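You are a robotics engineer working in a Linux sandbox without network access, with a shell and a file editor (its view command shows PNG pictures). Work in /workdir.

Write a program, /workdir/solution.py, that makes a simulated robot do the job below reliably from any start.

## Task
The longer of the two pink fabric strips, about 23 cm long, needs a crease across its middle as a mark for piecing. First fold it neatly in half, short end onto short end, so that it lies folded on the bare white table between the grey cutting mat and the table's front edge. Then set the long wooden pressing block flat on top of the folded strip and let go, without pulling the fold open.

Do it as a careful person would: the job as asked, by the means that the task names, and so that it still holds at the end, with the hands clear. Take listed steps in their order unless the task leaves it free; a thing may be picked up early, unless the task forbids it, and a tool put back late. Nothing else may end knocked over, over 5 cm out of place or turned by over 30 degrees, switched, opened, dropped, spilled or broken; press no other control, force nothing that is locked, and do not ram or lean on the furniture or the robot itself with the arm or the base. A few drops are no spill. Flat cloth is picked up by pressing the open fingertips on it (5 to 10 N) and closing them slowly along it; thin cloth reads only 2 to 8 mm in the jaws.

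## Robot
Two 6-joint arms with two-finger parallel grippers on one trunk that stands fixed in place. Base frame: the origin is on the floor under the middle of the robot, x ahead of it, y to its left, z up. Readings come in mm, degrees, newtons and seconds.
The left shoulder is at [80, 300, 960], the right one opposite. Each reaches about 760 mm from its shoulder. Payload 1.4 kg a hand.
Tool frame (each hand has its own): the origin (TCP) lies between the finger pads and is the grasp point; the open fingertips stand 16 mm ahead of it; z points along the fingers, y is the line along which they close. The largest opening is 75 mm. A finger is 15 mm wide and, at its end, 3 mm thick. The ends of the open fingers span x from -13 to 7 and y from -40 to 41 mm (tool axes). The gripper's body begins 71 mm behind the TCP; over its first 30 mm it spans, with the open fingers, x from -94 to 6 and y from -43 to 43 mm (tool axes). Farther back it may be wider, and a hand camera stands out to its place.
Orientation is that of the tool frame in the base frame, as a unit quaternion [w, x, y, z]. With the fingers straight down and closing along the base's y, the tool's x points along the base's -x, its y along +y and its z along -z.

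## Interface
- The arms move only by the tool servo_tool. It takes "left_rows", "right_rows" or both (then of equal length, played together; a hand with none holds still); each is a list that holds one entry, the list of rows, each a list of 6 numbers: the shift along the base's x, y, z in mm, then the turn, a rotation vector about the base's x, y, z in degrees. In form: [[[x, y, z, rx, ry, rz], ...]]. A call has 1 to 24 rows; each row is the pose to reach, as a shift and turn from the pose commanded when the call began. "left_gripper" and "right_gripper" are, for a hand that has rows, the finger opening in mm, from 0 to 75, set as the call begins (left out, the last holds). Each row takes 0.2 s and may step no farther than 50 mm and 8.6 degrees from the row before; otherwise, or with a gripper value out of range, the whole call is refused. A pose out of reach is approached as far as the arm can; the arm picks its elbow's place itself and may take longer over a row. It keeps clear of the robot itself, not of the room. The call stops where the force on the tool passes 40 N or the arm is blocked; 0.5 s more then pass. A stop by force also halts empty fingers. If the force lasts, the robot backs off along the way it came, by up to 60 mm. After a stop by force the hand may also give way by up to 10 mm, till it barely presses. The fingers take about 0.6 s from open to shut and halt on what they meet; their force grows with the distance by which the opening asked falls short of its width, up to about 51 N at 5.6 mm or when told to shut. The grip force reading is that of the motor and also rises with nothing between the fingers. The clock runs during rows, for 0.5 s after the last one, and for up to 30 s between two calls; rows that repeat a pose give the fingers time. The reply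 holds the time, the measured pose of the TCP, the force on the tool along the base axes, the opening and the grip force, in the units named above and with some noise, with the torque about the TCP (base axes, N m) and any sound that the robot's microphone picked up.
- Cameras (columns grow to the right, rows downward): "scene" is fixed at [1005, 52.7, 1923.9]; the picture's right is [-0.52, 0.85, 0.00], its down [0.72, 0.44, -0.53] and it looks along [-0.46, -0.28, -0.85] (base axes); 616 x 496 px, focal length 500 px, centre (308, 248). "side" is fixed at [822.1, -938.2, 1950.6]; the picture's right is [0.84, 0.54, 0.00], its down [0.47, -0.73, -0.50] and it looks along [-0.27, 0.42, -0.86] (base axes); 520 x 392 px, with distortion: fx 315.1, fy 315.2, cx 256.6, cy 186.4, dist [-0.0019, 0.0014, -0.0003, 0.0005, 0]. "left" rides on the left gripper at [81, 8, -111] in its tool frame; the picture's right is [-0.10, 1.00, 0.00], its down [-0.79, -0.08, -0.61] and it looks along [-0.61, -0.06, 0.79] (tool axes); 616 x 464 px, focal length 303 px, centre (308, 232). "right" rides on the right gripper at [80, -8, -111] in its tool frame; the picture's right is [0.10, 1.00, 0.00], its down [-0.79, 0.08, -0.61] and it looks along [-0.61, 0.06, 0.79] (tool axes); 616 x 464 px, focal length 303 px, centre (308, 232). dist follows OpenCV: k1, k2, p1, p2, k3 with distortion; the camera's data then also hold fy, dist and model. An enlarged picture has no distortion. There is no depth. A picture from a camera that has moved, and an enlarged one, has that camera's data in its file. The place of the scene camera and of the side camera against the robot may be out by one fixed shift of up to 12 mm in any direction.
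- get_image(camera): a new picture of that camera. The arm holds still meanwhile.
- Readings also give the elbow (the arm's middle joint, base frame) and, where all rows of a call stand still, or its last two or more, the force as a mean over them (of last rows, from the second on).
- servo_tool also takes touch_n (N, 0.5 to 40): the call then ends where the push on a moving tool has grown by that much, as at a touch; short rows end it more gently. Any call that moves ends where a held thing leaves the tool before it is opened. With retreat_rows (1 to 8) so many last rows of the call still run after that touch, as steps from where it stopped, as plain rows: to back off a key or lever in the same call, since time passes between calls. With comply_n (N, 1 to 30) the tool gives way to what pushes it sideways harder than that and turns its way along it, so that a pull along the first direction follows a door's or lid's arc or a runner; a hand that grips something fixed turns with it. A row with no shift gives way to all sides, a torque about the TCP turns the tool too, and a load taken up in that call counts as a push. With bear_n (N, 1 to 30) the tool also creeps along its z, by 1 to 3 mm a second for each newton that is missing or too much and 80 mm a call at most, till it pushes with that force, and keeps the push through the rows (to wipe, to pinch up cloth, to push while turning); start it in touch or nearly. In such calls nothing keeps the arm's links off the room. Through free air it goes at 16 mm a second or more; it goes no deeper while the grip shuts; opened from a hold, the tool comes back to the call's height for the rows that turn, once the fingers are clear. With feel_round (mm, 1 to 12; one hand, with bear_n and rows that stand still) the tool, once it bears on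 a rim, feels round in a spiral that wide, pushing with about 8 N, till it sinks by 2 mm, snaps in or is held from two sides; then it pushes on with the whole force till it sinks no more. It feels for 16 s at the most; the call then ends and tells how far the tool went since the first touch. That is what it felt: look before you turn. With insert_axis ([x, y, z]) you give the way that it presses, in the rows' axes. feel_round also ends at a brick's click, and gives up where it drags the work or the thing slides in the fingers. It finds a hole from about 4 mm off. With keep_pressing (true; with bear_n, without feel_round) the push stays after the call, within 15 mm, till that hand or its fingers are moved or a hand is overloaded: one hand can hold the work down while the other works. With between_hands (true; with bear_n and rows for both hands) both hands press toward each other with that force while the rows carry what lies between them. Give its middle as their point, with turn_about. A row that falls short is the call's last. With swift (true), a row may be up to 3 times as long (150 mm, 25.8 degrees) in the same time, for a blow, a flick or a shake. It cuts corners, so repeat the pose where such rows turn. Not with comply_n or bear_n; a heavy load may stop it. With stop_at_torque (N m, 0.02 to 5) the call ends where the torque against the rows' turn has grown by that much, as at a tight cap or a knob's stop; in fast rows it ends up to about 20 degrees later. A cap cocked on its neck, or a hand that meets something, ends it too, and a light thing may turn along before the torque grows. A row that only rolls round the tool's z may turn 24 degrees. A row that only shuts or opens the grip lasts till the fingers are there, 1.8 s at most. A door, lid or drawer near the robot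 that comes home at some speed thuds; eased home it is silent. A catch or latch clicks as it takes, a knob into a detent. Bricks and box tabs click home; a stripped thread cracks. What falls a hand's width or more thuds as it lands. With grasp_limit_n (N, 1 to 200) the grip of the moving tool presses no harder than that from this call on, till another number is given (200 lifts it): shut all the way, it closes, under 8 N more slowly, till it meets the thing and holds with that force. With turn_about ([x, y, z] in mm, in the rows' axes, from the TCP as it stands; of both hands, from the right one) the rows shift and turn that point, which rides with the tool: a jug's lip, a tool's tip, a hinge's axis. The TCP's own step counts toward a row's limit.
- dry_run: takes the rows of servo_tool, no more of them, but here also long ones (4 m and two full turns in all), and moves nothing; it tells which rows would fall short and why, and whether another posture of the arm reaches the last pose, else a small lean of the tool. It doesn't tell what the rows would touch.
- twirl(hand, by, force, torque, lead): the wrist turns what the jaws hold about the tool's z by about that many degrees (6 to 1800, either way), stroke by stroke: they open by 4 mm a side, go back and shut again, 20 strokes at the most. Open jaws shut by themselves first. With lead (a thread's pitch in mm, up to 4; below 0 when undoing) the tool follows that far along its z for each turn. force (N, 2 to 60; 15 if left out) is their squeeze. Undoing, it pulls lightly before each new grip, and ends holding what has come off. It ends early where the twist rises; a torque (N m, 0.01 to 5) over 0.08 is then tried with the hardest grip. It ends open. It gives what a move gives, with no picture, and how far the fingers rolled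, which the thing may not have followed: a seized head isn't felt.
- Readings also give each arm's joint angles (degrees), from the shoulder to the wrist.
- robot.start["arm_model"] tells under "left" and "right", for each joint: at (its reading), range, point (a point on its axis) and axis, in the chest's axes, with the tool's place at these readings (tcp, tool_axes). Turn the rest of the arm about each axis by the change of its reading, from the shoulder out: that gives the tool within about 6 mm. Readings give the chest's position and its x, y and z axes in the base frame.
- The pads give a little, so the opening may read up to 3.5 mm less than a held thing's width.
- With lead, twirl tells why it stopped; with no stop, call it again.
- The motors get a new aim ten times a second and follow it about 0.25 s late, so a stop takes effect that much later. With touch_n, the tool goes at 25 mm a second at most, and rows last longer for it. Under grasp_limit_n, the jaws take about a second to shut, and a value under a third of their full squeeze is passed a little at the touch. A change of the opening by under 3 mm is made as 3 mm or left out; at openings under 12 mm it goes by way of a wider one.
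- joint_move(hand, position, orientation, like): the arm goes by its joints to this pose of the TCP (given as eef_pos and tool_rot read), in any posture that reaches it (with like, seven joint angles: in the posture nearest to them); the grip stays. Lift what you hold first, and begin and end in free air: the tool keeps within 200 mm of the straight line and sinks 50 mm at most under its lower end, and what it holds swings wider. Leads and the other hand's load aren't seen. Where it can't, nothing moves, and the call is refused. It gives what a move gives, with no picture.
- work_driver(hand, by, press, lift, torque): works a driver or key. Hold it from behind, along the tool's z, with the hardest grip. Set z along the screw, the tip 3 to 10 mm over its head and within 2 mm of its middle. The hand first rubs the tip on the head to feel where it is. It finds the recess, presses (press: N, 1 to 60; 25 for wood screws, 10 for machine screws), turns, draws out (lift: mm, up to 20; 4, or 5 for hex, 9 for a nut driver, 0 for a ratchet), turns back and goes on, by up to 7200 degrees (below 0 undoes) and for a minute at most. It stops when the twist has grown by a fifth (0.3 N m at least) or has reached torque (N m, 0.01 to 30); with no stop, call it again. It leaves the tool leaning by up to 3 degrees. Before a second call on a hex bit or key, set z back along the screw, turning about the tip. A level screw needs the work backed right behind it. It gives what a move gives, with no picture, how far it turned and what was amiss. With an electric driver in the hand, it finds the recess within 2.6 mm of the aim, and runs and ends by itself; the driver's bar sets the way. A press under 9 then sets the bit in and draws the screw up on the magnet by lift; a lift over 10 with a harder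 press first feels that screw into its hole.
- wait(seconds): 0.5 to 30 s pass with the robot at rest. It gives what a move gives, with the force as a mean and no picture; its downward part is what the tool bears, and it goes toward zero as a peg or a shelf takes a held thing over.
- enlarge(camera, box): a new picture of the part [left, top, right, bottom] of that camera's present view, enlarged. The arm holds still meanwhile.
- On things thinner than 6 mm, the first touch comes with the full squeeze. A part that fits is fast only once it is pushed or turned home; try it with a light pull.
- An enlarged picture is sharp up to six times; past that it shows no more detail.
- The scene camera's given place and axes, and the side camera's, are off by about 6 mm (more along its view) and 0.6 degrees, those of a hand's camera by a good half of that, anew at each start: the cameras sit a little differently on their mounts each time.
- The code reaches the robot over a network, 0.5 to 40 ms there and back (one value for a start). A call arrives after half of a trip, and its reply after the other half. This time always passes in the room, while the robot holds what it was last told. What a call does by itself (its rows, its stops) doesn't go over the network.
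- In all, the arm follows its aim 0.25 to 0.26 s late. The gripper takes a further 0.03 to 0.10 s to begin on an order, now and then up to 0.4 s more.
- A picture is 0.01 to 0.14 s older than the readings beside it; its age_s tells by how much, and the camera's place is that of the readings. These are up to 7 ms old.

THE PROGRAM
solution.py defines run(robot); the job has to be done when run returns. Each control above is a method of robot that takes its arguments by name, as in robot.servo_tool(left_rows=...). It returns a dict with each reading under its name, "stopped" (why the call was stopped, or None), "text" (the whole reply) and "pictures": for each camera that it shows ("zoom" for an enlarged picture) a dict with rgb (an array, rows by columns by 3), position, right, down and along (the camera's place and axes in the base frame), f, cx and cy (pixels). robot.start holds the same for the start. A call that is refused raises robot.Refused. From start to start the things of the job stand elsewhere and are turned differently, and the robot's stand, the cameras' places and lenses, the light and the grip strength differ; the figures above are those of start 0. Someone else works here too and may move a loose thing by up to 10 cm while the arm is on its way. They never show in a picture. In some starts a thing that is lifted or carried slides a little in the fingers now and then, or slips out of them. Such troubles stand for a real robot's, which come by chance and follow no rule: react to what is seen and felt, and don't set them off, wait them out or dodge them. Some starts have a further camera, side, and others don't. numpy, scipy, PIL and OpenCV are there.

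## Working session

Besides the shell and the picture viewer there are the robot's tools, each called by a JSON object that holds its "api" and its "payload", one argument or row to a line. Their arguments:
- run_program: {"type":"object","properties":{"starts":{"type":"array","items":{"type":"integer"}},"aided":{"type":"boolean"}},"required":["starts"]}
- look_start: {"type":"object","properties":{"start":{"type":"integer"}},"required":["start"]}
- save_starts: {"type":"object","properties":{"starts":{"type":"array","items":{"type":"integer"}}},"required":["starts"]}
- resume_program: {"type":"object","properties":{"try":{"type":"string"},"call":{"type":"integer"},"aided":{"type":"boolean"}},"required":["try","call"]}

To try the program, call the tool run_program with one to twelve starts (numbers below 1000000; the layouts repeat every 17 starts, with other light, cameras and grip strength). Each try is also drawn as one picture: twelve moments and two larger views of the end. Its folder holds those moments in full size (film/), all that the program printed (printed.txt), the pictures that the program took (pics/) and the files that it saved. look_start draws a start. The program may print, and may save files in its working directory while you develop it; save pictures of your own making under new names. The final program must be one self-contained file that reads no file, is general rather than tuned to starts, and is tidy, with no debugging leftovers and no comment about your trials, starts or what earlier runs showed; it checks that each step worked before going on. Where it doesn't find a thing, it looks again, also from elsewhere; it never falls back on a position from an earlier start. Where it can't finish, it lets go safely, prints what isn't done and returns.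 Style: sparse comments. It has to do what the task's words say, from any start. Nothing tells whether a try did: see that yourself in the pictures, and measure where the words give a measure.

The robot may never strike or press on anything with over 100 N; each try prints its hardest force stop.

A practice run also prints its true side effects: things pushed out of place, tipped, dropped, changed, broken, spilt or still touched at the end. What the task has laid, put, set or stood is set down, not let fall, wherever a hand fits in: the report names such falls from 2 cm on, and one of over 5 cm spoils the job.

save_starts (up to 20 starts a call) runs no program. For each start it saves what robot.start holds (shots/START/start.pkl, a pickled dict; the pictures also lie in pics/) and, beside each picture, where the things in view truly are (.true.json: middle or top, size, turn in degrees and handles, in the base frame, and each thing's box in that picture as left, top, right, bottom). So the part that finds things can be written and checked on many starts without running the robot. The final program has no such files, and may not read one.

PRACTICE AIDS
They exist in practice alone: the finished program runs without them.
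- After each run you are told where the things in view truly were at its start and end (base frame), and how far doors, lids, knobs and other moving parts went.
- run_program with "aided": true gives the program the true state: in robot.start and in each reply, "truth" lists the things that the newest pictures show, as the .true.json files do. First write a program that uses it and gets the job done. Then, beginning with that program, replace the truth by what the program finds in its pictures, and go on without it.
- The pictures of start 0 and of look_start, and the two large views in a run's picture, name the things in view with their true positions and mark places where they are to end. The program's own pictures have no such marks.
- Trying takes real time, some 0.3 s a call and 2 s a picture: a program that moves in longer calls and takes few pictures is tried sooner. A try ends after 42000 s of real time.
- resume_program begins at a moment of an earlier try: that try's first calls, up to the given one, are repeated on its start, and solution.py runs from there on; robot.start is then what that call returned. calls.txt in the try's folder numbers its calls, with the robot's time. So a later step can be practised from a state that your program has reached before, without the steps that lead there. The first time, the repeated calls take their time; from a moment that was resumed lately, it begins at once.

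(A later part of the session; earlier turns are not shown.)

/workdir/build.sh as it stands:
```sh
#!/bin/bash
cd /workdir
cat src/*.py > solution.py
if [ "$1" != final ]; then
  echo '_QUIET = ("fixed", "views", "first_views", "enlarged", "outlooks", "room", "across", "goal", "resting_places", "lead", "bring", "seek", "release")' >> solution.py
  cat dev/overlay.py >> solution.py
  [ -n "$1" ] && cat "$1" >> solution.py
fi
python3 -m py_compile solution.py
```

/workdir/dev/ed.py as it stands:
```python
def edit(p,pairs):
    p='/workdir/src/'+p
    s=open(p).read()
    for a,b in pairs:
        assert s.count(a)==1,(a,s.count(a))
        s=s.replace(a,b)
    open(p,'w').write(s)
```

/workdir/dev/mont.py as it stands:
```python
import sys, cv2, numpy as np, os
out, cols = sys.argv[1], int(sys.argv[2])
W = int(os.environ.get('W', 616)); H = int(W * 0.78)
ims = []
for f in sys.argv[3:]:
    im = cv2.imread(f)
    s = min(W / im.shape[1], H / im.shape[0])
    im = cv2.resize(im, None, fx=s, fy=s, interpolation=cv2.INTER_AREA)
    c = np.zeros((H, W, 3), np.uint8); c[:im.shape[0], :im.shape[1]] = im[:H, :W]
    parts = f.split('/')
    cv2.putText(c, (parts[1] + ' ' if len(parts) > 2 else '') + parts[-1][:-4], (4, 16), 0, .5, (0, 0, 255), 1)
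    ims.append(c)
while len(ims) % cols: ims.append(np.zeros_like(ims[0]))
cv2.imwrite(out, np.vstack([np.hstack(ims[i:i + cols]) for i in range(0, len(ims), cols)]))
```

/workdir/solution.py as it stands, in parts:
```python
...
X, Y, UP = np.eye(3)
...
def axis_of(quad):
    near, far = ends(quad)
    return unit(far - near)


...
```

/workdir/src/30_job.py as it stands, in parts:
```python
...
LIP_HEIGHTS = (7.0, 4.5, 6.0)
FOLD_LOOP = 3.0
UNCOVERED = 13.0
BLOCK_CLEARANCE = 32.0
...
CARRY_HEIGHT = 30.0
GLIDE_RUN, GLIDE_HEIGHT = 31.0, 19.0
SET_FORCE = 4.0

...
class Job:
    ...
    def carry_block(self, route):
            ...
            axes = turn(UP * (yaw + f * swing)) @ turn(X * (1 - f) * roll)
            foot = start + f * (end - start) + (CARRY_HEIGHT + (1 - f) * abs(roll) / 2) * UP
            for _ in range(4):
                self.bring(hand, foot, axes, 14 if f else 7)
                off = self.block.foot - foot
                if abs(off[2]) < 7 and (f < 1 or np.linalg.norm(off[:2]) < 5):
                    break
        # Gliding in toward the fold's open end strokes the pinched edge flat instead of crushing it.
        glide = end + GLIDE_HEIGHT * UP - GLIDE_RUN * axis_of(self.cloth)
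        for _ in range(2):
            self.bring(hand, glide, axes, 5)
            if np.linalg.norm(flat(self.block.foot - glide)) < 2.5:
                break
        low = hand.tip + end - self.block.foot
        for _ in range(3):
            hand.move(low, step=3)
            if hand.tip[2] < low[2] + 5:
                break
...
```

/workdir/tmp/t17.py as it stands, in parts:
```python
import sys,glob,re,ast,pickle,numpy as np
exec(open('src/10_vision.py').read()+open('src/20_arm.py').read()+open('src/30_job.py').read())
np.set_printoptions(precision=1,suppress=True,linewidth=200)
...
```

```bash
cd /workdir && ./build.sh final && grep -c "" solution.py && grep -n "truth\|pickle\|overlay\|log(" solution.py; grep -n "#" solution.py | grep -v "# -" | cut -c1-160; cat > dev/fin.py <<'EOF'
# reads pasted end lines from stdin: start, corners, block
import sys,re,ast,numpy as np
for l in sys.stdin:
    if not l.strip(): continue
    n,q,b,yaw=ast.literal_eval(l); q=np.array(q,float)
    a=np.array([np.cos(np.radians(yaw)),np.sin(np.radians(yaw))]); e=q[:,:2].mean(0)-b[:2]; a*=np.sign(a@e); s=np.array([-a[1],a[0]])
    print(n,'corners %.0f,%.0f'%(np.linalg.norm(q[0]-q[3]),np.linalg.norm(q[1]-q[2])),'top width %.0f'%np.linalg.norm(q[0]-q[1]),'block z',b[2],'along %+.0f side %+.0f'%(57.5-e@a,e@s),'xmin %.0f xmax %.0f'%(q[:,0].min(),q[:,0].max()))
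EOF
```

```text
1151
258:    white = np.log(c.min(2) + 0.05) - 3 * abs(woodness(c))
266:        # Stretches that the arm hides are dark on both sides and tell nothing.
332:    # The floor and the table's trim are wood-coloured too; slivers of them are opened away.
529:        # The arm bends outward under an upward load, so a firm push is aimed a little inward.
609:        # The strip's corners as if it lay open, the rectangle it now covers, and whether that is a neat fold.
674:        # A strip that is partly hidden seems farther away, so the highest estimate is the best.
740:        # Once the strip has been handled the table's height is known, but not the strip's turn or length.
795:            # The crease is right, so the missing cloth is tucked up in the pinched end.
997:        # The jaws draw the block square between them.
1016:        # The block's foot tells how high this hand reads the table.
1030:        # Gliding in toward the fold's open end strokes the pinched edge flat instead of crushing it.
1061:            # Between two near-equal plans, the one begun is kept.
1111:            # A block that got away may have struck the fold, so both are looked at anew.
```

{"api": "run_program", "payload": {
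  "starts": [1003,1004,1005,1006,1007,1008,1009,1010,1011,1012,1013,1014]
}}

```text
start 1003: the program ran to its end; ended at 77 s after 73 calls; force stops 0; side effects: none; picture: runs/033_start1003/film.png
truly, at the start (base frame, mm): long pink fabric strip middle [470.0, -318.0, 880.0], its own corners [[458.0, -436.0, 880.0], [520.0, -425.0, 880.0], [482.0, -204.0, 880.0], [420.0, -207.0, 880.0]], 100% lying open; cutting table front strip top [425.0, -500.0, 880.0], turned -90.0 degrees; wooden pressing clapper middle [446.0, 33.0, 900.0], turned 71.0 degrees
truly, at the end (base frame, mm): long pink fabric strip middle [449.0, -266.0, 880.0], its own corners [[409.0, -222.0, 881.0], [471.0, -211.0, 881.0], [470.0, -207.0, 880.0], [407.0, -210.0, 880.0]], 56% lying open; cutting table front strip top [425.0, -500.0, 880.0], turned -90.0 degrees; wooden pressing clapper middle [452.0, -273.0, 901.0], turned 101.0 degrees

start 1004: the program ran to its end; ended at 75 s after 71 calls; force stops 0; side effects: none; picture: runs/033_start1004/film.png
truly, at the start (base frame, mm): long pink fabric strip middle [470.0, -318.0, 880.0], its own corners [[458.0, -436.0, 880.0], [520.0, -425.0, 880.0], [482.0, -204.0, 880.0], [420.0, -207.0, 880.0]], 100% lying open; cutting table front strip top [425.0, -500.0, 880.0], turned -90.0 degrees; wooden pressing clapper middle [414.0, -69.0, 900.0], turned 110.0 degrees
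truly, at the end (base frame, mm): long pink fabric strip middle [436.0, -259.0, 880.0], its own corners [[386.0, -218.0, 881.0], [443.0, -194.0, 881.0], [448.0, -203.0, 880.0], [387.0, -218.0, 880.0]], 55% lying open; cutting table front strip top [425.0, -500.0, 880.0], turned -90.0 degrees; wooden pressing clapper middle [443.0, -278.0, 901.0], turned 111.0 degrees

start 1005: the program ran to its end; ended at 93 s after 85 calls; force stops 0; side effects: none; picture: runs/033_start1005/film.png
truly, at the start (base frame, mm): long pink fabric strip middle [470.0, -318.0, 880.0], its own corners [[458.0, -436.0, 880.0], [520.0, -425.0, 880.0], [482.0, -204.0, 880.0], [420.0, -207.0, 880.0]], 100% lying open; cutting table front strip top [425.0, -500.0, 880.0], turned -90.0 degrees; wooden pressing clapper middle [396.0, -117.0, 900.0], turned -15.0 degrees
truly, at the end (base frame, mm): long pink fabric strip middle [454.0, -264.0, 880.0], its own corners [[412.0, -220.0, 881.0], [474.0, -208.0, 881.0], [474.0, -205.0, 880.0], [412.0, -210.0, 880.0]], 55% lying open; cutting table front strip top [425.0, -500.0, 880.0], turned -90.0 degrees; wooden pressing clapper middle [451.0, -273.0, 901.0], turned -80.0 degrees

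start 1006: the program ran to its end; ended at 78 s after 69 calls; force stops 0; side effects: none; picture: runs/033_start1006/film.png
truly, at the start (base frame, mm): long pink fabric strip middle [470.0, -318.0, 880.0], its own corners [[458.0, -436.0, 880.0], [520.0, -425.0, 880.0], [482.0, -204.0, 880.0], [420.0, -207.0, 880.0]], 100% lying open; cutting table front strip top [425.0, -500.0, 880.0], turned -90.0 degrees; wooden pressing clapper middle [422.0, -86.0, 900.0], turned -86.0 degrees
truly, at the end (base frame, mm): long pink fabric strip middle [447.0, -273.0, 880.0], its own corners [[409.0, -219.0, 881.0], [472.0, -211.0, 881.0], [471.0, -223.0, 880.0], [409.0, -223.0, 880.0]], 56% lying open; cutting table front strip top [425.0, -500.0, 880.0], turned -90.0 degrees; wooden pressing clapper middle [448.0, -285.0, 901.0], turned -84.0 degrees

start 1007: the program ran to its end; ended at 72 s after 66 calls; force stops 0; side effects: none; picture: runs/033_start1007/film.png
truly, at the start (base frame, mm): long pink fabric strip middle [470.0, -318.0, 880.0], its own corners [[458.0, -436.0, 880.0], [520.0, -425.0, 880.0], [482.0, -204.0, 880.0], [420.0, -207.0, 880.0]], 100% lying open; cutting table front strip top [425.0, -500.0, 880.0], turned -90.0 degrees; wooden pressing clapper middle [492.0, -92.0, 900.0], turned -103.0 degrees
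truly, at the end (base frame, mm): long pink fabric strip middle [447.0, -295.0, 880.0], its own corners [[402.0, -250.0, 881.0], [463.0, -234.0, 881.0], [462.0, -238.0, 880.0], [401.0, -249.0, 880.0]], 53% lying open; cutting table front strip top [425.0, -500.0, 880.0], turned -90.0 degrees; wooden pressing clapper middle [455.0, -311.0, 901.0], turned -74.0 degrees

start 1008: the program ran to its end; ended at 77 s after 70 calls; force stops 0; side effects: none; picture: runs/033_start1008/film.png
truly, at the start (base frame, mm): long pink fabric strip middle [470.0, -318.0, 880.0], its own corners [[458.0, -436.0, 880.0], [520.0, -425.0, 880.0], [482.0, -204.0, 880.0], [420.0, -207.0, 880.0]], 100% lying open; cutting table front strip top [425.0, -500.0, 880.0], turned -90.0 degrees; wooden pressing clapper middle [500.0, -15.0, 900.0], turned 92.0 degrees
truly, at the end (base frame, mm): long pink fabric strip middle [436.0, -272.0, 880.0], its own corners [[388.0, -233.0, 881.0], [447.0, -213.0, 881.0], [447.0, -213.0, 880.0], [387.0, -227.0, 880.0]], 53% lying open; cutting table front strip top [425.0, -500.0, 880.0], turned -90.0 degrees; wooden pressing clapper middle [434.0, -265.0, 901.0], turned -72.0 degrees

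start 1009: the program ran to its end; ended at 70 s after 62 calls; force stops 0; side effects: none; picture: runs/033_start1009/film.png
truly, at the start (base frame, mm): long pink fabric strip middle [470.0, -318.0, 880.0], its own corners [[458.0, -436.0, 880.0], [520.0, -425.0, 880.0], [482.0, -204.0, 880.0], [420.0, -207.0, 880.0]], 100% lying open; cutting table front strip top [425.0, -500.0, 880.0], turned -90.0 degrees; wooden pressing clapper middle [435.0, -34.0, 900.0], turned -99.0 degrees
truly, at the end (base frame, mm): long pink fabric strip middle [460.0, -272.0, 880.0], its own corners [[423.0, -225.0, 881.0], [485.0, -217.0, 881.0], [483.0, -215.0, 880.0], [420.0, -215.0, 880.0]], 56% lying open; cutting table front strip top [425.0, -500.0, 880.0], turned -90.0 degrees; wooden pressing clapper middle [463.0, -278.0, 901.0], turned -84.0 degrees

start 1010: the program ran to its end; ended at 159 s after 134 calls; force stops 0; side effects: none; picture: runs/033_start1010/film.png
truly, at the start (base frame, mm): long pink fabric strip middle [470.0, -318.0, 880.0], its own corners [[458.0, -436.0, 880.0], [520.0, -425.0, 880.0], [482.0, -204.0, 880.0], [420.0, -207.0, 880.0]], 100% lying open; cutting table front strip top [425.0, -500.0, 880.0], turned -90.0 degrees; wooden pressing clapper middle [467.0, -68.0, 900.0], turned -92.0 degrees
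truly, at the end (base frame, mm): long pink fabric strip middle [439.0, -277.0, 880.0], its own corners [[386.0, -240.0, 881.0], [444.0, -215.0, 881.0], [457.0, -221.0, 880.0], [395.0, -230.0, 880.0]], 56% lying open; cutting table front strip top [425.0, -500.0, 880.0], turned -90.0 degrees; wooden pressing clapper middle [446.0, -300.0, 901.0], turned -72.0 degrees

start 1011: the program ran to its end; ended at 72 s after 67 calls; force stops 0; side effects: none; picture: runs/033_start1011/film.png
truly, at the start (base frame, mm): long pink fabric strip middle [470.0, -368.0, 880.0], its own corners [[458.0, -486.0, 880.0], [520.0, -475.0, 880.0], [482.0, -254.0, 880.0], [420.0, -257.0, 880.0]], 100% lying open; cutting table front strip top [425.0, -550.0, 880.0], turned -90.0 degrees; wooden pressing clapper middle [443.0, -65.0, 900.0], turned 87.0 degrees
truly, at the end (base frame, mm): long pink fabric strip middle [425.0, -318.0, 880.0], its own corners [[374.0, -280.0, 881.0], [432.0, -256.0, 881.0], [433.0, -259.0, 880.0], [374.0, -277.0, 880.0]], 53% lying open; cutting table front strip top [425.0, -550.0, 880.0], turned -90.0 degrees; wooden pressing clapper middle [433.0, -332.0, 901.0], turned 111.0 degrees

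start 1012: the program ran to its end; ended at 137 s after 103 calls; force stops 0; side effects: none; picture: runs/033_start1012/film.png
truly, at the start (base frame, mm): long pink fabric strip middle [470.0, -318.0, 880.0], its own corners [[458.0, -436.0, 880.0], [520.0, -425.0, 880.0], [482.0, -204.0, 880.0], [420.0, -207.0, 880.0]], 100% lying open; cutting table front strip top [425.0, -500.0, 880.0], turned -90.0 degrees; wooden pressing clapper middle [438.0, 1.0, 900.0], turned -72.0 degrees
truly, at the end (base frame, mm): long pink fabric strip middle [456.0, -260.0, 880.0], its own corners [[416.0, -212.0, 881.0], [478.0, -202.0, 881.0], [481.0, -205.0, 880.0], [418.0, -205.0, 880.0]], 53% lying open; cutting table front strip top [425.0, -500.0, 880.0], turned -90.0 degrees; wooden pressing clapper middle [457.0, -277.0, 901.0], turned -82.0 degrees

start 1013: the program ran to its end; ended at 77 s after 72 calls; force stops 0; side effects: none; picture: runs/033_start1013/film.png
truly, at the start (base frame, mm): long pink fabric strip middle [470.0, -318.0, 880.0], its own corners [[458.0, -436.0, 880.0], [520.0, -425.0, 880.0], [482.0, -204.0, 880.0], [420.0, -207.0, 880.0]], 100% lying open; cutting table front strip top [425.0, -500.0, 880.0], turned -90.0 degrees; wooden pressing clapper middle [473.0, -34.0, 900.0], turned 83.0 degrees
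truly, at the end (base frame, mm): long pink fabric strip middle [435.0, -258.0, 880.0], its own corners [[387.0, -218.0, 881.0], [447.0, -198.0, 881.0], [448.0, -199.0, 880.0], [387.0, -211.0, 880.0]], 54% lying open; cutting table front strip top [425.0, -500.0, 880.0], turned -90.0 degrees; wooden pressing clapper middle [443.0, -278.0, 901.0], turned 108.0 degrees

start 1014: the program ran to its end; ended at 79 s after 74 calls; force stops 0; side effects: none; picture: runs/033_start1014/film.png
truly, at the start (base frame, mm): long pink fabric strip middle [470.0, -318.0, 880.0], its own corners [[458.0, -436.0, 880.0], [520.0, -425.0, 880.0], [482.0, -204.0, 880.0], [420.0, -207.0, 880.0]], 100% lying open; cutting table front strip top [425.0, -500.0, 880.0], turned -90.0 degrees; wooden pressing clapper middle [372.0, -133.0, 900.0], turned 99.0 degrees
truly, at the end (base frame, mm): long pink fabric strip middle [449.0, -284.0, 880.0], its own corners [[393.0, -256.0, 881.0], [446.0, -221.0, 881.0], [451.0, -225.0, 880.0], [394.0, -249.0, 880.0]], 53% lying open; cutting table front strip top [425.0, -500.0, 880.0], turned -90.0 degrees; wooden pressing clapper middle [460.0, -297.0, 901.0], turned 118.0 degrees
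```

```bash
cd /workdir && ls runs/033_start1010 && cat runs/033_start*/printed.txt | head; python3 dev/fin.py <<'EOF'
1003,[[409,-222,881],[471,-211,881],[470,-207,880],[407,-210,880]],[452,-273,901],101
1004,[[386,-218,881],[443,-194,881],[448,-203,880],[387,-218,880]],[443,-278,901],111
1005,[[412,-220,881],[474,-208,881],[474,-205,880],[412,-210,880]],[451,-273,901],-80
1006,[[409,-219,881],[472,-211,881],[471,-223,880],[409,-223,880]],[448,-285,901],-84
1007,[[402,-250,881],[463,-234,881],[462,-238,880],[401,-249,880]],[455,-311,901],-74
1008,[[388,-233,881],[447,-213,881],[447,-213,880],[387,-227,880]],[434,-265,901],-72
1009,[[423,-225,881],[485,-217,881],[483,-215,880],[420,-215,880]],[463,-278,901],-84
1010,[[386,-240,881],[444,-215,881],[457,-221,880],[395,-230,880]],[446,-300,901],-72
1011,[[374,-280,881],[432,-256,881],[433,-259,880],[374,-277,880]],[433,-332,901],111
1012,[[416,-212,881],[478,-202,881],[481,-205,880],[418,-205,880]],[457,-277,901],-82
1013,[[387,-218,881],[447,-198,881],[448,-199,880],[387,-211,880]],[443,-278,901],108
1014,[[393,-256,881],[446,-221,881],[451,-225,880],[394,-249,880]],[460,-297,901],118
EOF
head -c 600 runs/033_start1010/calls.txt; grep -c . runs/033_start1010/calls.txt
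```

```text
calls.txt
film
film.png
pics
printed.txt
solution.py
1003 corners 12,4 top width 63 block z 901 along -4 side +1 xmin 407 xmax 471
1004 corners 1,10 top width 62 block z 901 along -17 side +0 xmin 386 xmax 448
1005 corners 10,3 top width 63 block z 901 along -5 side -3 xmin 412 xmax 474
1006 corners 4,12 top width 64 block z 901 along -9 side +1 xmin 409 xmax 472
1007 corners 2,4 top width 63 block z 901 along -14 side +3 xmin 401 xmax 463
1008 corners 6,1 top width 62 block z 901 along +11 side +2 xmin 387 xmax 447
1009 corners 10,3 top width 63 block z 901 along -3 side +4 xmin 420 xmax 485
1010 corners 13,14 top width 63 block z 901 along -20 side +2 xmin 386 xmax 457
1011 corners 3,3 top width 63 block z 901 along -13 side +5 xmin 374 xmax 433
1012 corners 7,4 top width 63 block z 901 along -14 side -1 xmin 416 xmax 481
1013 corners 7,2 top width 63 block z 901 along -18 side +2 xmin 387 xmax 448
1014 corners 7,6 top width 64 block z 901 along -13 side +7 xmin 393 xmax 451
1 0.1 s enlarge
2 0.3 s enlarge
3 2.7 s servo_tool
4 2.7 s get_image
5 4.5 s servo_tool
6 4.6 s get_image
7 6.3 s servo_tool
8 6.3 s get_image
9 7.9 s servo_tool
10 8.6 s servo_tool
11 8.7 s get_image
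12 9.4 s servo_tool
13 10.2 s servo_tool
14 11.9 s servo_tool
15 13.6 s servo_tool
16 13.7 s get_image
17 16.1 s servo_tool
18 17.8 s servo_tool
19 20.7 s servo_tool
20 20.8 s get_image
21 22.8 s servo_tool
22 22.8 s get_image
23 25.4 s servo_tool
24 25.4 s get_image
25 26.2 s servo_tool
26 26.2 s get_image
27 28.0 s servo_tool
28 30.1 s servo_tool
29 31.1 s servo_tool
30 31.1 s get_image
31 32.1134
```

View /workdir/runs/033_start1010/film.png

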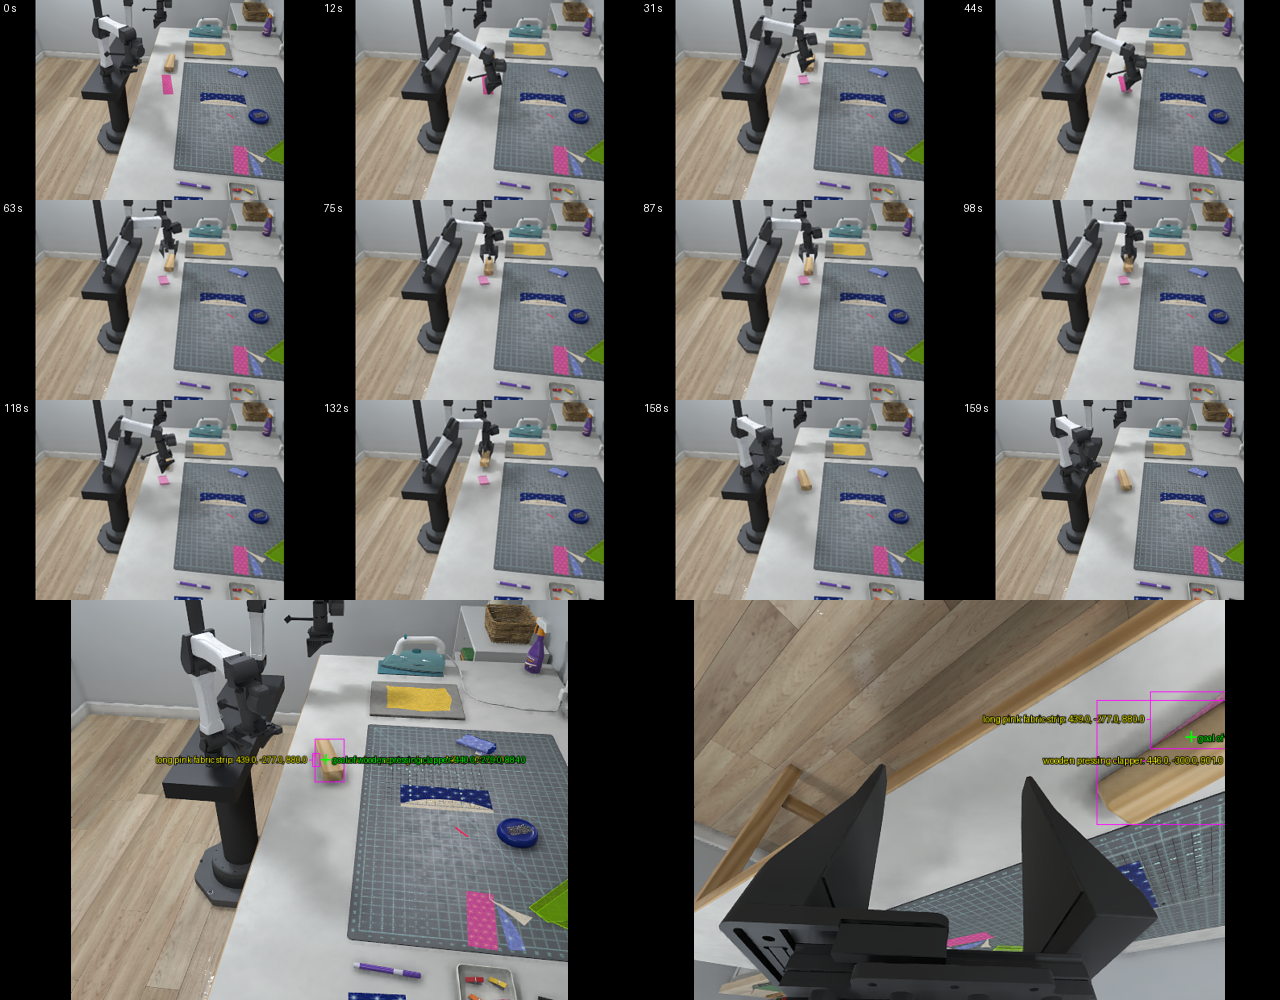

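View /workdir/runs/033_start1012/film.png

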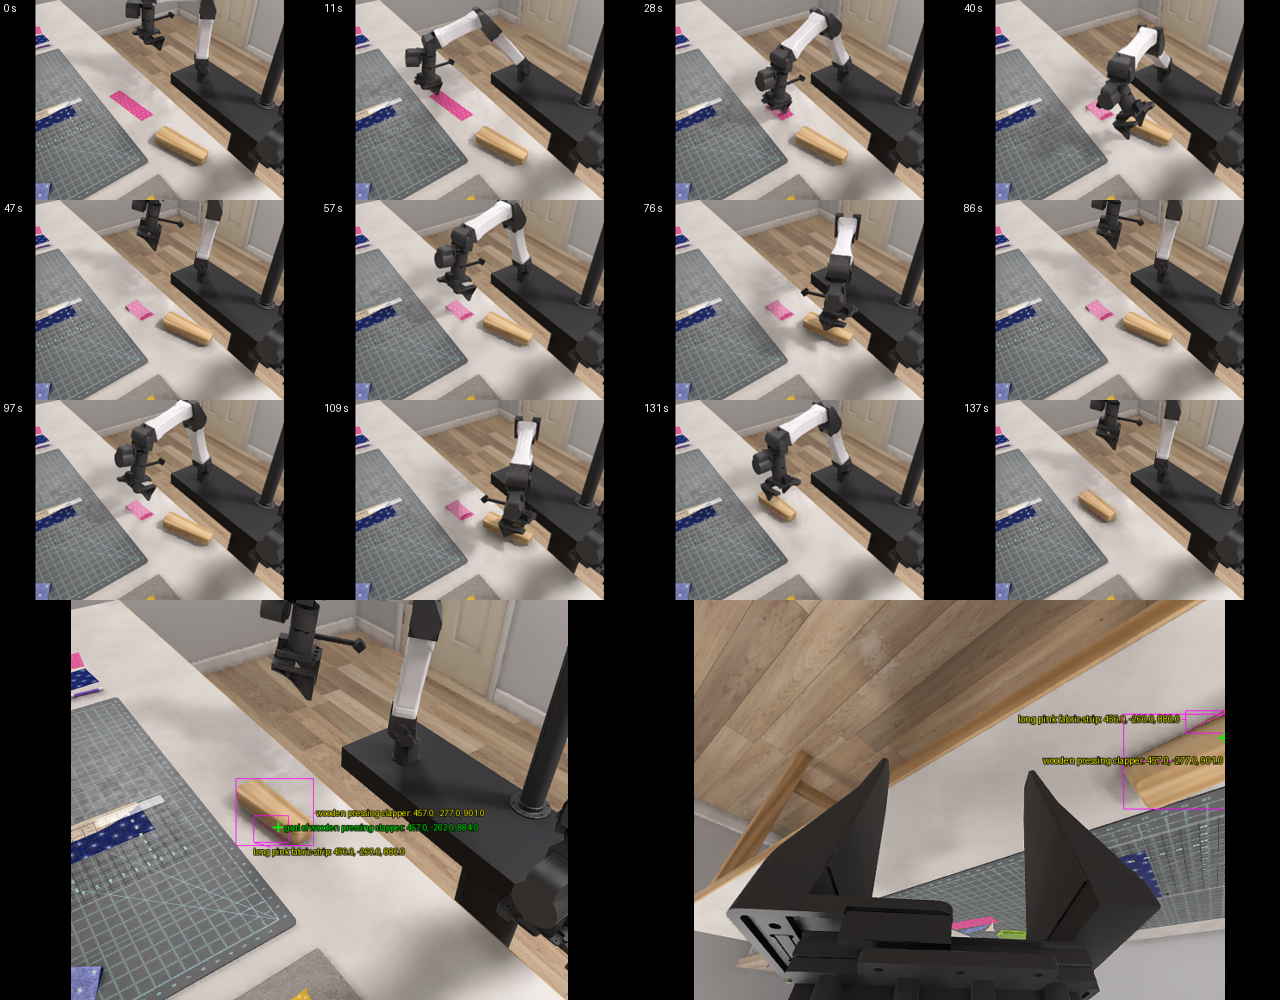

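```bash
cd /workdir && ls runs/033_start1012/pics/*.png | xargs -n1 basename | tr '\n' ' '; sed -n 30,80p runs/033_start1012/calls.txt | tr '\n' ';'
```

```text
000_left.png 000_right.png 000_scene.png 000_side.png 001_zoom.png 003_right.png 005_right.png 008_right.png 011_right.png 017_right.png 022_right.png 025_right.png 028_right.png 033_right.png 036_right.png 039_right.png 046_scene.png 047_side.png 051_right.png 054_right.png 056_right.png 060_right.png 066_right.png 068_right.png 077_scene.png 078_side.png 082_right.png 085_right.png 087_right.png 091_right.png 097_right.png 099_right.png 101_right.png 103_right.png 106_right.png 108_right.png 110_right.png 112_right.png 121_right.png 123_scene.png 124_side.png 30 35.2 s get_image;31 37.0 s servo_tool;32 37.8 s servo_tool;33 37.8 s get_image;34 39.4 s servo_tool;35 40.5 s servo_tool;36 45.8 s servo_tool;37 46.7 s servo_tool;38 46.7 s get_image;39 46.8 s get_image;40 52.4 s servo_tool;41 53.3 s servo_tool;42 53.3 s get_image;43 57.4 s servo_tool;44 57.4 s get_image;45 61.7 s servo_tool;46 61.7 s get_image;47 63.4 s servo_tool;48 64.1 s servo_tool;49 64.1 s get_image;50 65.8 s servo_tool;51 67.1 s servo_tool;52 69.0 s servo_tool;53 70.5 s servo_tool;54 70.6 s get_image;55 72.1 s servo_tool;56 72.1 s get_image;57 73.9 s servo_tool;58 75.6 s servo_tool;59 78.2 s servo_tool;60 79.7 s servo_tool;61 85.0 s servo_tool;62 86.1 s servo_tool;63 86.2 s get_image;64 86.2 s get_image;65 91.8 s servo_tool;66 92.7 s servo_tool;67 92.7 s get_image;68 97.0 s servo_tool;69 97.0 s get_image;70 101.3 s servo_tool;71 101.3 s get_image;72 102.9 s servo_tool;73 103.6 s servo_tool;74 103.6 s get_image;75 105.3 s servo_tool;76 106.6 s servo_tool;77 108.6 s servo_tool;78 110.1 s servo_tool;79 110.1 s get_image;80 111.1 s servo_tool;
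```

```bash
cd /workdir && P=runs/033_start1012/pics; W=400 python3 dev/mont.py tmp/a.png 4 $P/033_right.png $P/036_right.png $P/039_right.png $P/051_right.png $P/056_right.png $P/060_right.png $P/066_right.png $P/068_right.png $P/082_right.png $P/091_right.png $P/097_right.png $P/099_right.png; ./build.sh
```

```text
(no output)
```

View /workdir/tmp/a.png

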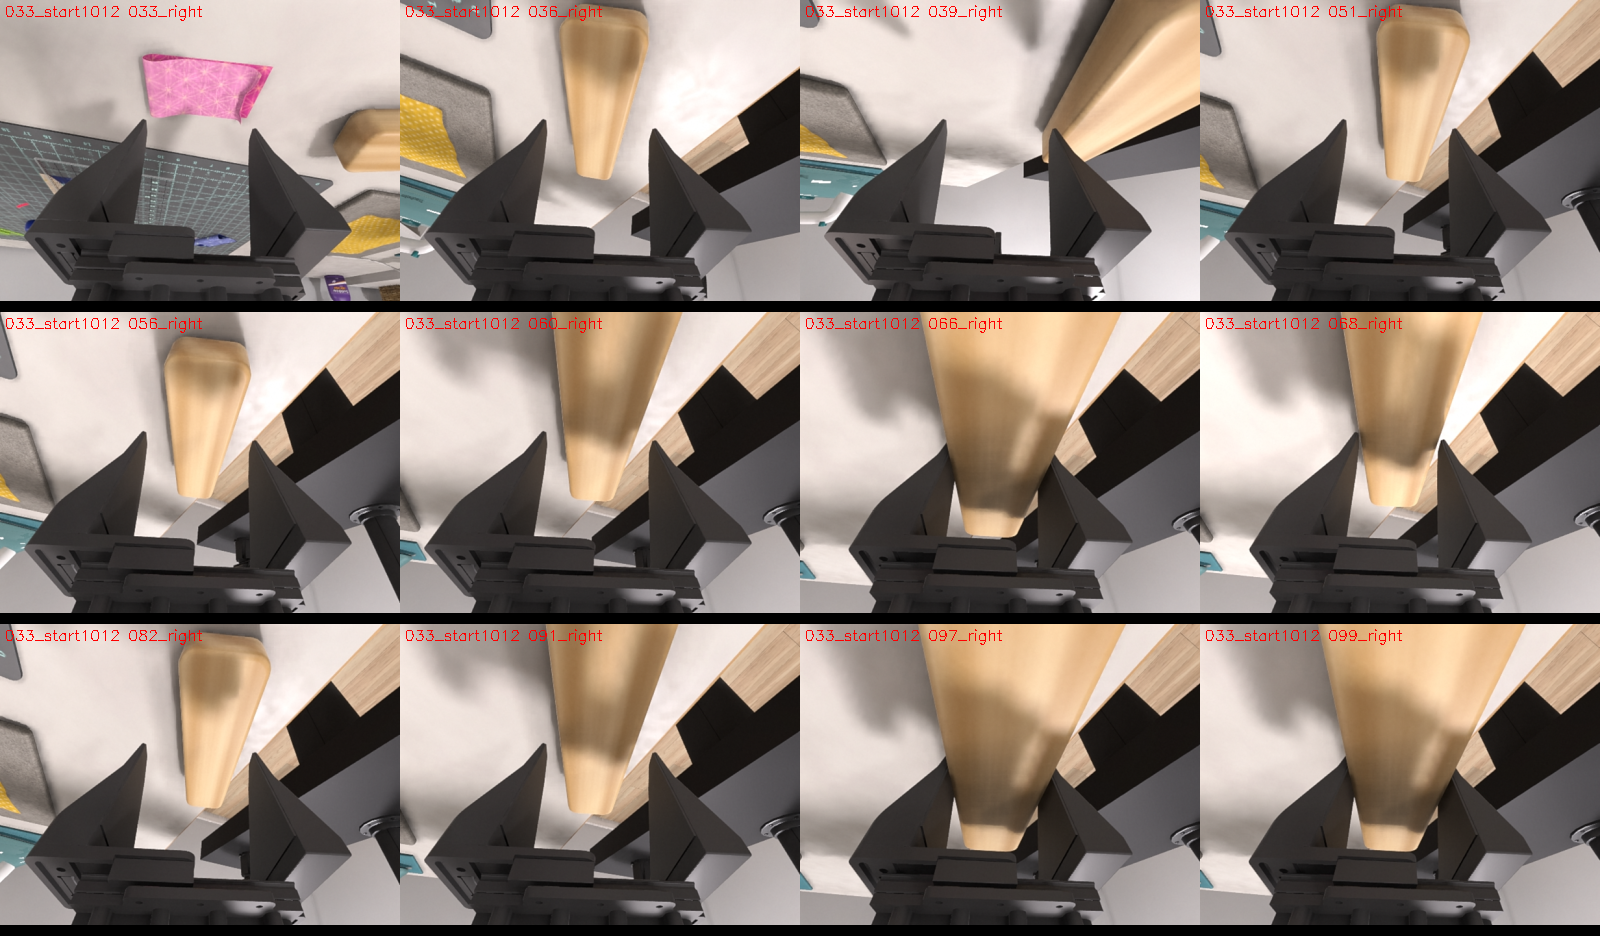

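{"api": "run_program", "payload": {
  "starts": [1012,1010],
  "aided": true
}}

```text
start 1012: the program ran to its end; ended at 106 s after 83 calls; force stops 0; side effects: none; picture: runs/034_start1012/film.png
truly, at the start (base frame, mm): long pink fabric strip middle [470.0, -318.0, 880.0], its own corners [[458.0, -436.0, 880.0], [520.0, -425.0, 880.0], [482.0, -204.0, 880.0], [420.0, -207.0, 880.0]], 100% lying open; cutting table front strip top [425.0, -500.0, 880.0], turned -90.0 degrees; wooden pressing clapper middle [438.0, 1.0, 900.0], turned -72.0 degrees
truly, at the end (base frame, mm): long pink fabric strip middle [458.0, -264.0, 880.0], its own corners [[420.0, -218.0, 881.0], [483.0, -209.0, 881.0], [479.0, -205.0, 880.0], [417.0, -207.0, 880.0]], 57% lying open; cutting table front strip top [425.0, -500.0, 880.0], turned -90.0 degrees; wooden pressing clapper middle [458.0, -277.0, 901.0], turned -81.0 degrees
! carry_block: Setback('the right arm was stopped in row 5 (right hand): the held thing left the tool; the commanded pose is now t

start 1010: the program ran to its end; ended at 102 s after 87 calls; force stops 0; side effects: none; picture: runs/034_start1010/film.png
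truly, at the start (base frame, mm): long pink fabric strip middle [470.0, -318.0, 880.0], its own corners [[458.0, -436.0, 880.0], [520.0, -425.0, 880.0], [482.0, -204.0, 880.0], [420.0, -207.0, 880.0]], 100% lying open; cutting table front strip top [425.0, -500.0, 880.0], turned -90.0 degrees; wooden pressing clapper middle [467.0, -68.0, 900.0], turned -92.0 degrees
truly, at the end (base frame, mm): long pink fabric strip middle [447.0, -270.0, 880.0], its own corners [[400.0, -227.0, 881.0], [461.0, -208.0, 881.0], [466.0, -214.0, 880.0], [404.0, -219.0, 880.0]], 53% lying open; cutting table front strip top [425.0, -500.0, 880.0], turned -90.0 degrees; wooden pressing clapper middle [452.0, -287.0, 901.0], turned -76.0 degrees
```

```bash
cd /workdir && python3 dev/summ.py 034; grep -n "TRUE long\|judge_fold\|> reopen\|> pinch\|> take_block\|> carry_block\|> lay_down\|> overhang\|^! \|> let_go\|> fit_far" runs/034_start1010/log.txt | cut -c1-170; P=runs/033_start1010/pics; ls $P/*.png | xargs -n1 basename | tr '\n' ' '
```

```text
034_start1010 L7  corners 9,8 w 64/62 01-23 along +0 side +5 top 881 | blk z901 tilt 0 along -15 side +2 | J:F L=4.1 W=1.5 T L=0.5 W=0.3 pinch1 take1
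034_start1012 L9  corners 11,6 w 64/62 01-23 along -8 side -2 top 881 | blk z901 tilt 0 along -10 side -2 | J:T L=1.1 W=0.5 T L=1.0 W=-1.2 pinch1 take2
3:    TRUE long pink ([[458, -436, 880], [520, -425, 880], [482, -204, 880], [420, -207, 880]], 880)
36:    TRUE long pink ([[458, -436, 880], [521, -425, 880], [482, -204, 880], [419, -207, 880]], 880)
41:    TRUE long pink ([[478, -443, 880], [515, -428, 880], [463, -220, 880], [401, -230, 880]], 890)
42:> pinch -> 3.18 ends=([489.8, -431.1, 879.9], [451.2, -204.3, 879.9]) skew=[-0.4 -2.3 -2.1] tip=[ 491.4 -419.6  881. ]
45:    TRUE long pink ([[454, -426, 912], [503, -414, 906], [465, -208, 880], [403, -213, 880]], 918)
47:    TRUE long pink ([[450, -339, 960], [496, -327, 955], [465, -208, 880], [403, -213, 880]], 966)
49:    TRUE long pink ([[450, -340, 960], [496, -326, 955], [465, -208, 880], [403, -213, 880]], 966)
50:> fit_far_end -> True ends=([484.5, -433.6, 879.9], [436.8, -208.6, 879.9]) skew=[-0.4 -2.3 -2.1] tip=[ 472.7 -317.2  957.9]
53:    TRUE long pink ([[434, -293, 929], [480, -276, 924], [465, -208, 880], [403, -213, 880]], 934)
55:    TRUE long pink ([[434, -293, 929], [479, -276, 924], [465, -208, 880], [403, -213, 880]], 934)
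56:> fit_far_end -> True ends=([483.2, -434.3, 879.9], [435.4, -209.4, 879.9]) skew=[-0.4 -2.3 -2.1] tip=[ 453.8 -269.5  926.3]
57:> overhang -> -16.44 
59:    TRUE long pink ([[424, -264, 896], [473, -248, 891], [465, -208, 880], [403, -213, 880]], 901)
61:    TRUE long pink ([[424, -264, 895], [472, -247, 891], [465, -208, 880], [403, -213, 880]], 901)
63:> fit_far_end -> True ends=([482.2, -435.6, 879.9], [433.8, -210.8, 879.9]) skew=[-0.4 -2.3 -2.1] tip=[ 446.  -241.7  892.2]
64:> overhang -> -1.41 
65:> lay_down -> -1.41 
67:    TRUE long pink ([[414, -242, 906], [473, -230, 902], [465, -208, 880], [403, -213, 880]], 906)
69:    TRUE long pink ([[410, -229, 891], [470, -220, 891], [465, -208, 880], [403, -213, 880]], 892)
76:> judge_fold -> False mid=[ 447.5 -266.8  879.9] yaw=101.2 L=4.1 W=1.5
84:    TRUE long pink ([[410, -231, 891], [470, -219, 890], [465, -208, 880], [403, -213, 880]], 892)
86:    TRUE long pink ([[428, -325, 981], [488, -313, 979], [465, -208, 880], [403, -213, 880]], 981)
88:> fit_far_end -> True ends=([483.5, -432.1, 879.9], [437.2, -210.8, 879.9]) skew=[-0.4 -2.3 -2.1] tip=[ 456.5 -319.2  973.9]
91:    TRUE long pink ([[454, -435, 917], [514, -424, 914], [466, -221, 880], [404, -228, 880]], 917)
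92:> reopen -> -1.22 
95:    TRUE long pink ([[451, -422, 927], [511, -409, 925], [467, -221, 880], [405, -228, 880]], 927)
97:    TRUE long pink ([[430, -329, 974], [490, -317, 972], [466, -221, 880], [404, -228, 880]], 974)
99:> fit_far_end -> True ends=([490.7, -442.3, 879.9], [438.5, -222.3, 879.9]) skew=[-0.4 -2.3 -2.1] tip=[ 458.5 -320.4  967.6]
102:    TRUE long pink ([[424, -293, 930], [483, -278, 928], [466, -221, 880], [404, -228, 880]], 930)
104:> fit_far_end -> True ends=([488.8, -443.5, 879.9], [436.7, -223.5, 879.9]) skew=[-0.4 -2.3 -2.1] tip=[ 451.1 -283.7  923.4]
105:> overhang -> -16.92 
107:    TRUE long pink ([[415, -259, 896], [475, -246, 896], [466, -221, 880], [404, -228, 880]], 896)
109:    TRUE long pink ([[415, -258, 896], [475, -246, 896], [466, -221, 880], [404, -228, 880]], 896)
110:> fit_far_end -> True ends=([488.1, -444.3, 879.9], [435.4, -224.5, 879.9]) skew=[-0.4 -2.3 -2.1] tip=[ 443.  -254.4  890.1]
111:> overhang -> -16.87 
113:    TRUE long pink ([[409, -243, 897], [469, -231, 896], [466, -221, 880], [404, -228, 880]], 897)
115:> fit_far_end -> True ends=([488.4, -443.9, 879.9], [435.2, -224.2, 879.9]) skew=[-0.4 -2.3 -2.1] tip=[ 436.8 -239.3  890.9]
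116:> overhang -> -3.53 
118:    TRUE long pink ([[409, -240, 897], [469, -227, 897], [466, -221, 880], [404, -228, 880]], 897)
120:> fit_far_end -> True ends=([488.6, -444.1, 879.9], [435.2, -224.4, 879.9]) skew=[-0.4 -2.3 -2.1] tip=[ 436.8 -235.8  891.2]
121:> overhang -> -0.70 
122:> lay_down -> -0.70 
124:    TRUE long pink ([[407, -234, 885], [468, -224, 889], [466, -221, 880], [404, -228, 880]], 894)
132:> judge_fold -> True mid=[ 449.5 -278.1  879.9] yaw=103.1 L=0.5 W=0.3
151:> take_block -> None 
181:    TRUE long pink ([[401, -227, 881], [462, -209, 881], [466, -214, 880], [404, -220, 880]], 882)
184:    TRUE long pink ([[401, -227, 882], [461, -209, 881], [466, -214, 880], [404, -219, 880]], 882)
189:    TRUE long pink ([[400, -227, 881], [461, -208, 881], [466, -214, 880], [404, -219, 880]], 881)
192:> carry_block -> None 
000_left.png 000_right.png 000_scene.png 000_side.png 001_zoom.png 002_zoom.png 004_right.png 006_right.png 009_right.png 012_right.png 018_right.png 023_right.png 025_right.png 028_right.png 030_right.png 035_right.png 044_right.png 049_right.png 052_right.png 054_right.png 056_right.png 058_right.png 063_right.png 066_right.png 068_right.png 074_right.png 076_right.png 083_scene.png 084_side.png 087_right.png 089_right.png 092_right.png 100_right.png 102_right.png 104_right.png 114_right.png 117_right.png 119_right.png 122_right.png 126_right.png 132_right.png 134_right.png 136_right.png 138_right.png 140_right.png 143_right.png 145_right.png 153_right.png 157_scene.png 158_side.png 
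```

```bash
cd /workdir && PYTHONPATH=dev python3 - <<'EOF'
from ed import edit
edit('30_job.py',[
('GLIDE_RUN, GLIDE_HEIGHT = 31.0, 19.0\n','GLIDE_RUN, GLIDE_HEIGHT, GLIDE_LAG = 31.0, 19.0, 8.0\n'),
('FOLD_LOOP = 3.0\n','FOLD_LOOP = 4.0\n'),
('''        glide = end + GLIDE_HEIGHT * UP - GLIDE_RUN * axis_of(self.cloth)
''','''        end += GLIDE_LAG * axis_of(self.cloth)
        glide = end + GLIDE_HEIGHT * UP - GLIDE_RUN * axis_of(self.cloth)
'''),
])
EOF
./build.sh final; sed -n '/def carry_block/,/def release/p' solution.py
```

```text
    def carry_block(self, route):
        # The block's foot tells how high this hand reads the table.
        hand, yaw, ground = route.grasp.hand, yaw_of(self.block), max(self.block.foot[2], self.table) * UP
        start, end = flat(self.block.foot) + ground, flat(route.foot) + ground
        roll = route.grasp.roll * np.sign(self.block.axes[:, 0] @ direction(route.grasp.yaw))
        swing = route.yaw - route.grasp.yaw - wrap(yaw - route.grasp.yaw, 180)
        legs = int(np.ceil(max(np.linalg.norm(end - start) / 70, abs(swing) / 35, 1)))
        for f in np.linspace(0, 1, legs + 1):
            axes = turn(UP * (yaw + f * swing)) @ turn(X * (1 - f) * roll)
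            foot = start + f * (end - start) + (CARRY_HEIGHT + (1 - f) * abs(roll) / 2) * UP
            for _ in range(4):
                self.bring(hand, foot, axes, 14 if f else 7)
                off = self.block.foot - foot
                if abs(off[2]) < 7 and (f < 1 or np.linalg.norm(off[:2]) < 5):
                    break
        # Gliding in toward the fold's open end strokes the pinched edge flat instead of crushing it.
        end += GLIDE_LAG * axis_of(self.cloth)
        glide = end + GLIDE_HEIGHT * UP - GLIDE_RUN * axis_of(self.cloth)
        for _ in range(2):
            self.bring(hand, glide, axes, 5)
            if np.linalg.norm(flat(self.block.foot - glide)) < 2.5:
                break
        low = hand.tip + end - self.block.foot
        for _ in range(3):
            hand.move(low, step=3)
            if hand.tip[2] < low[2] + 5:
                break
            low = hand.tip + (hand.tip[2] - low[2]) * (axis_of(self.cloth) - UP)
        if not hand.land(SET_FORCE, low[2] - 20):
            raise Setback("the block did not come to rest")
        self.block = level_block(route.foot, yaw + swing)
        self.release(hand)

    def release(self, hand):
```

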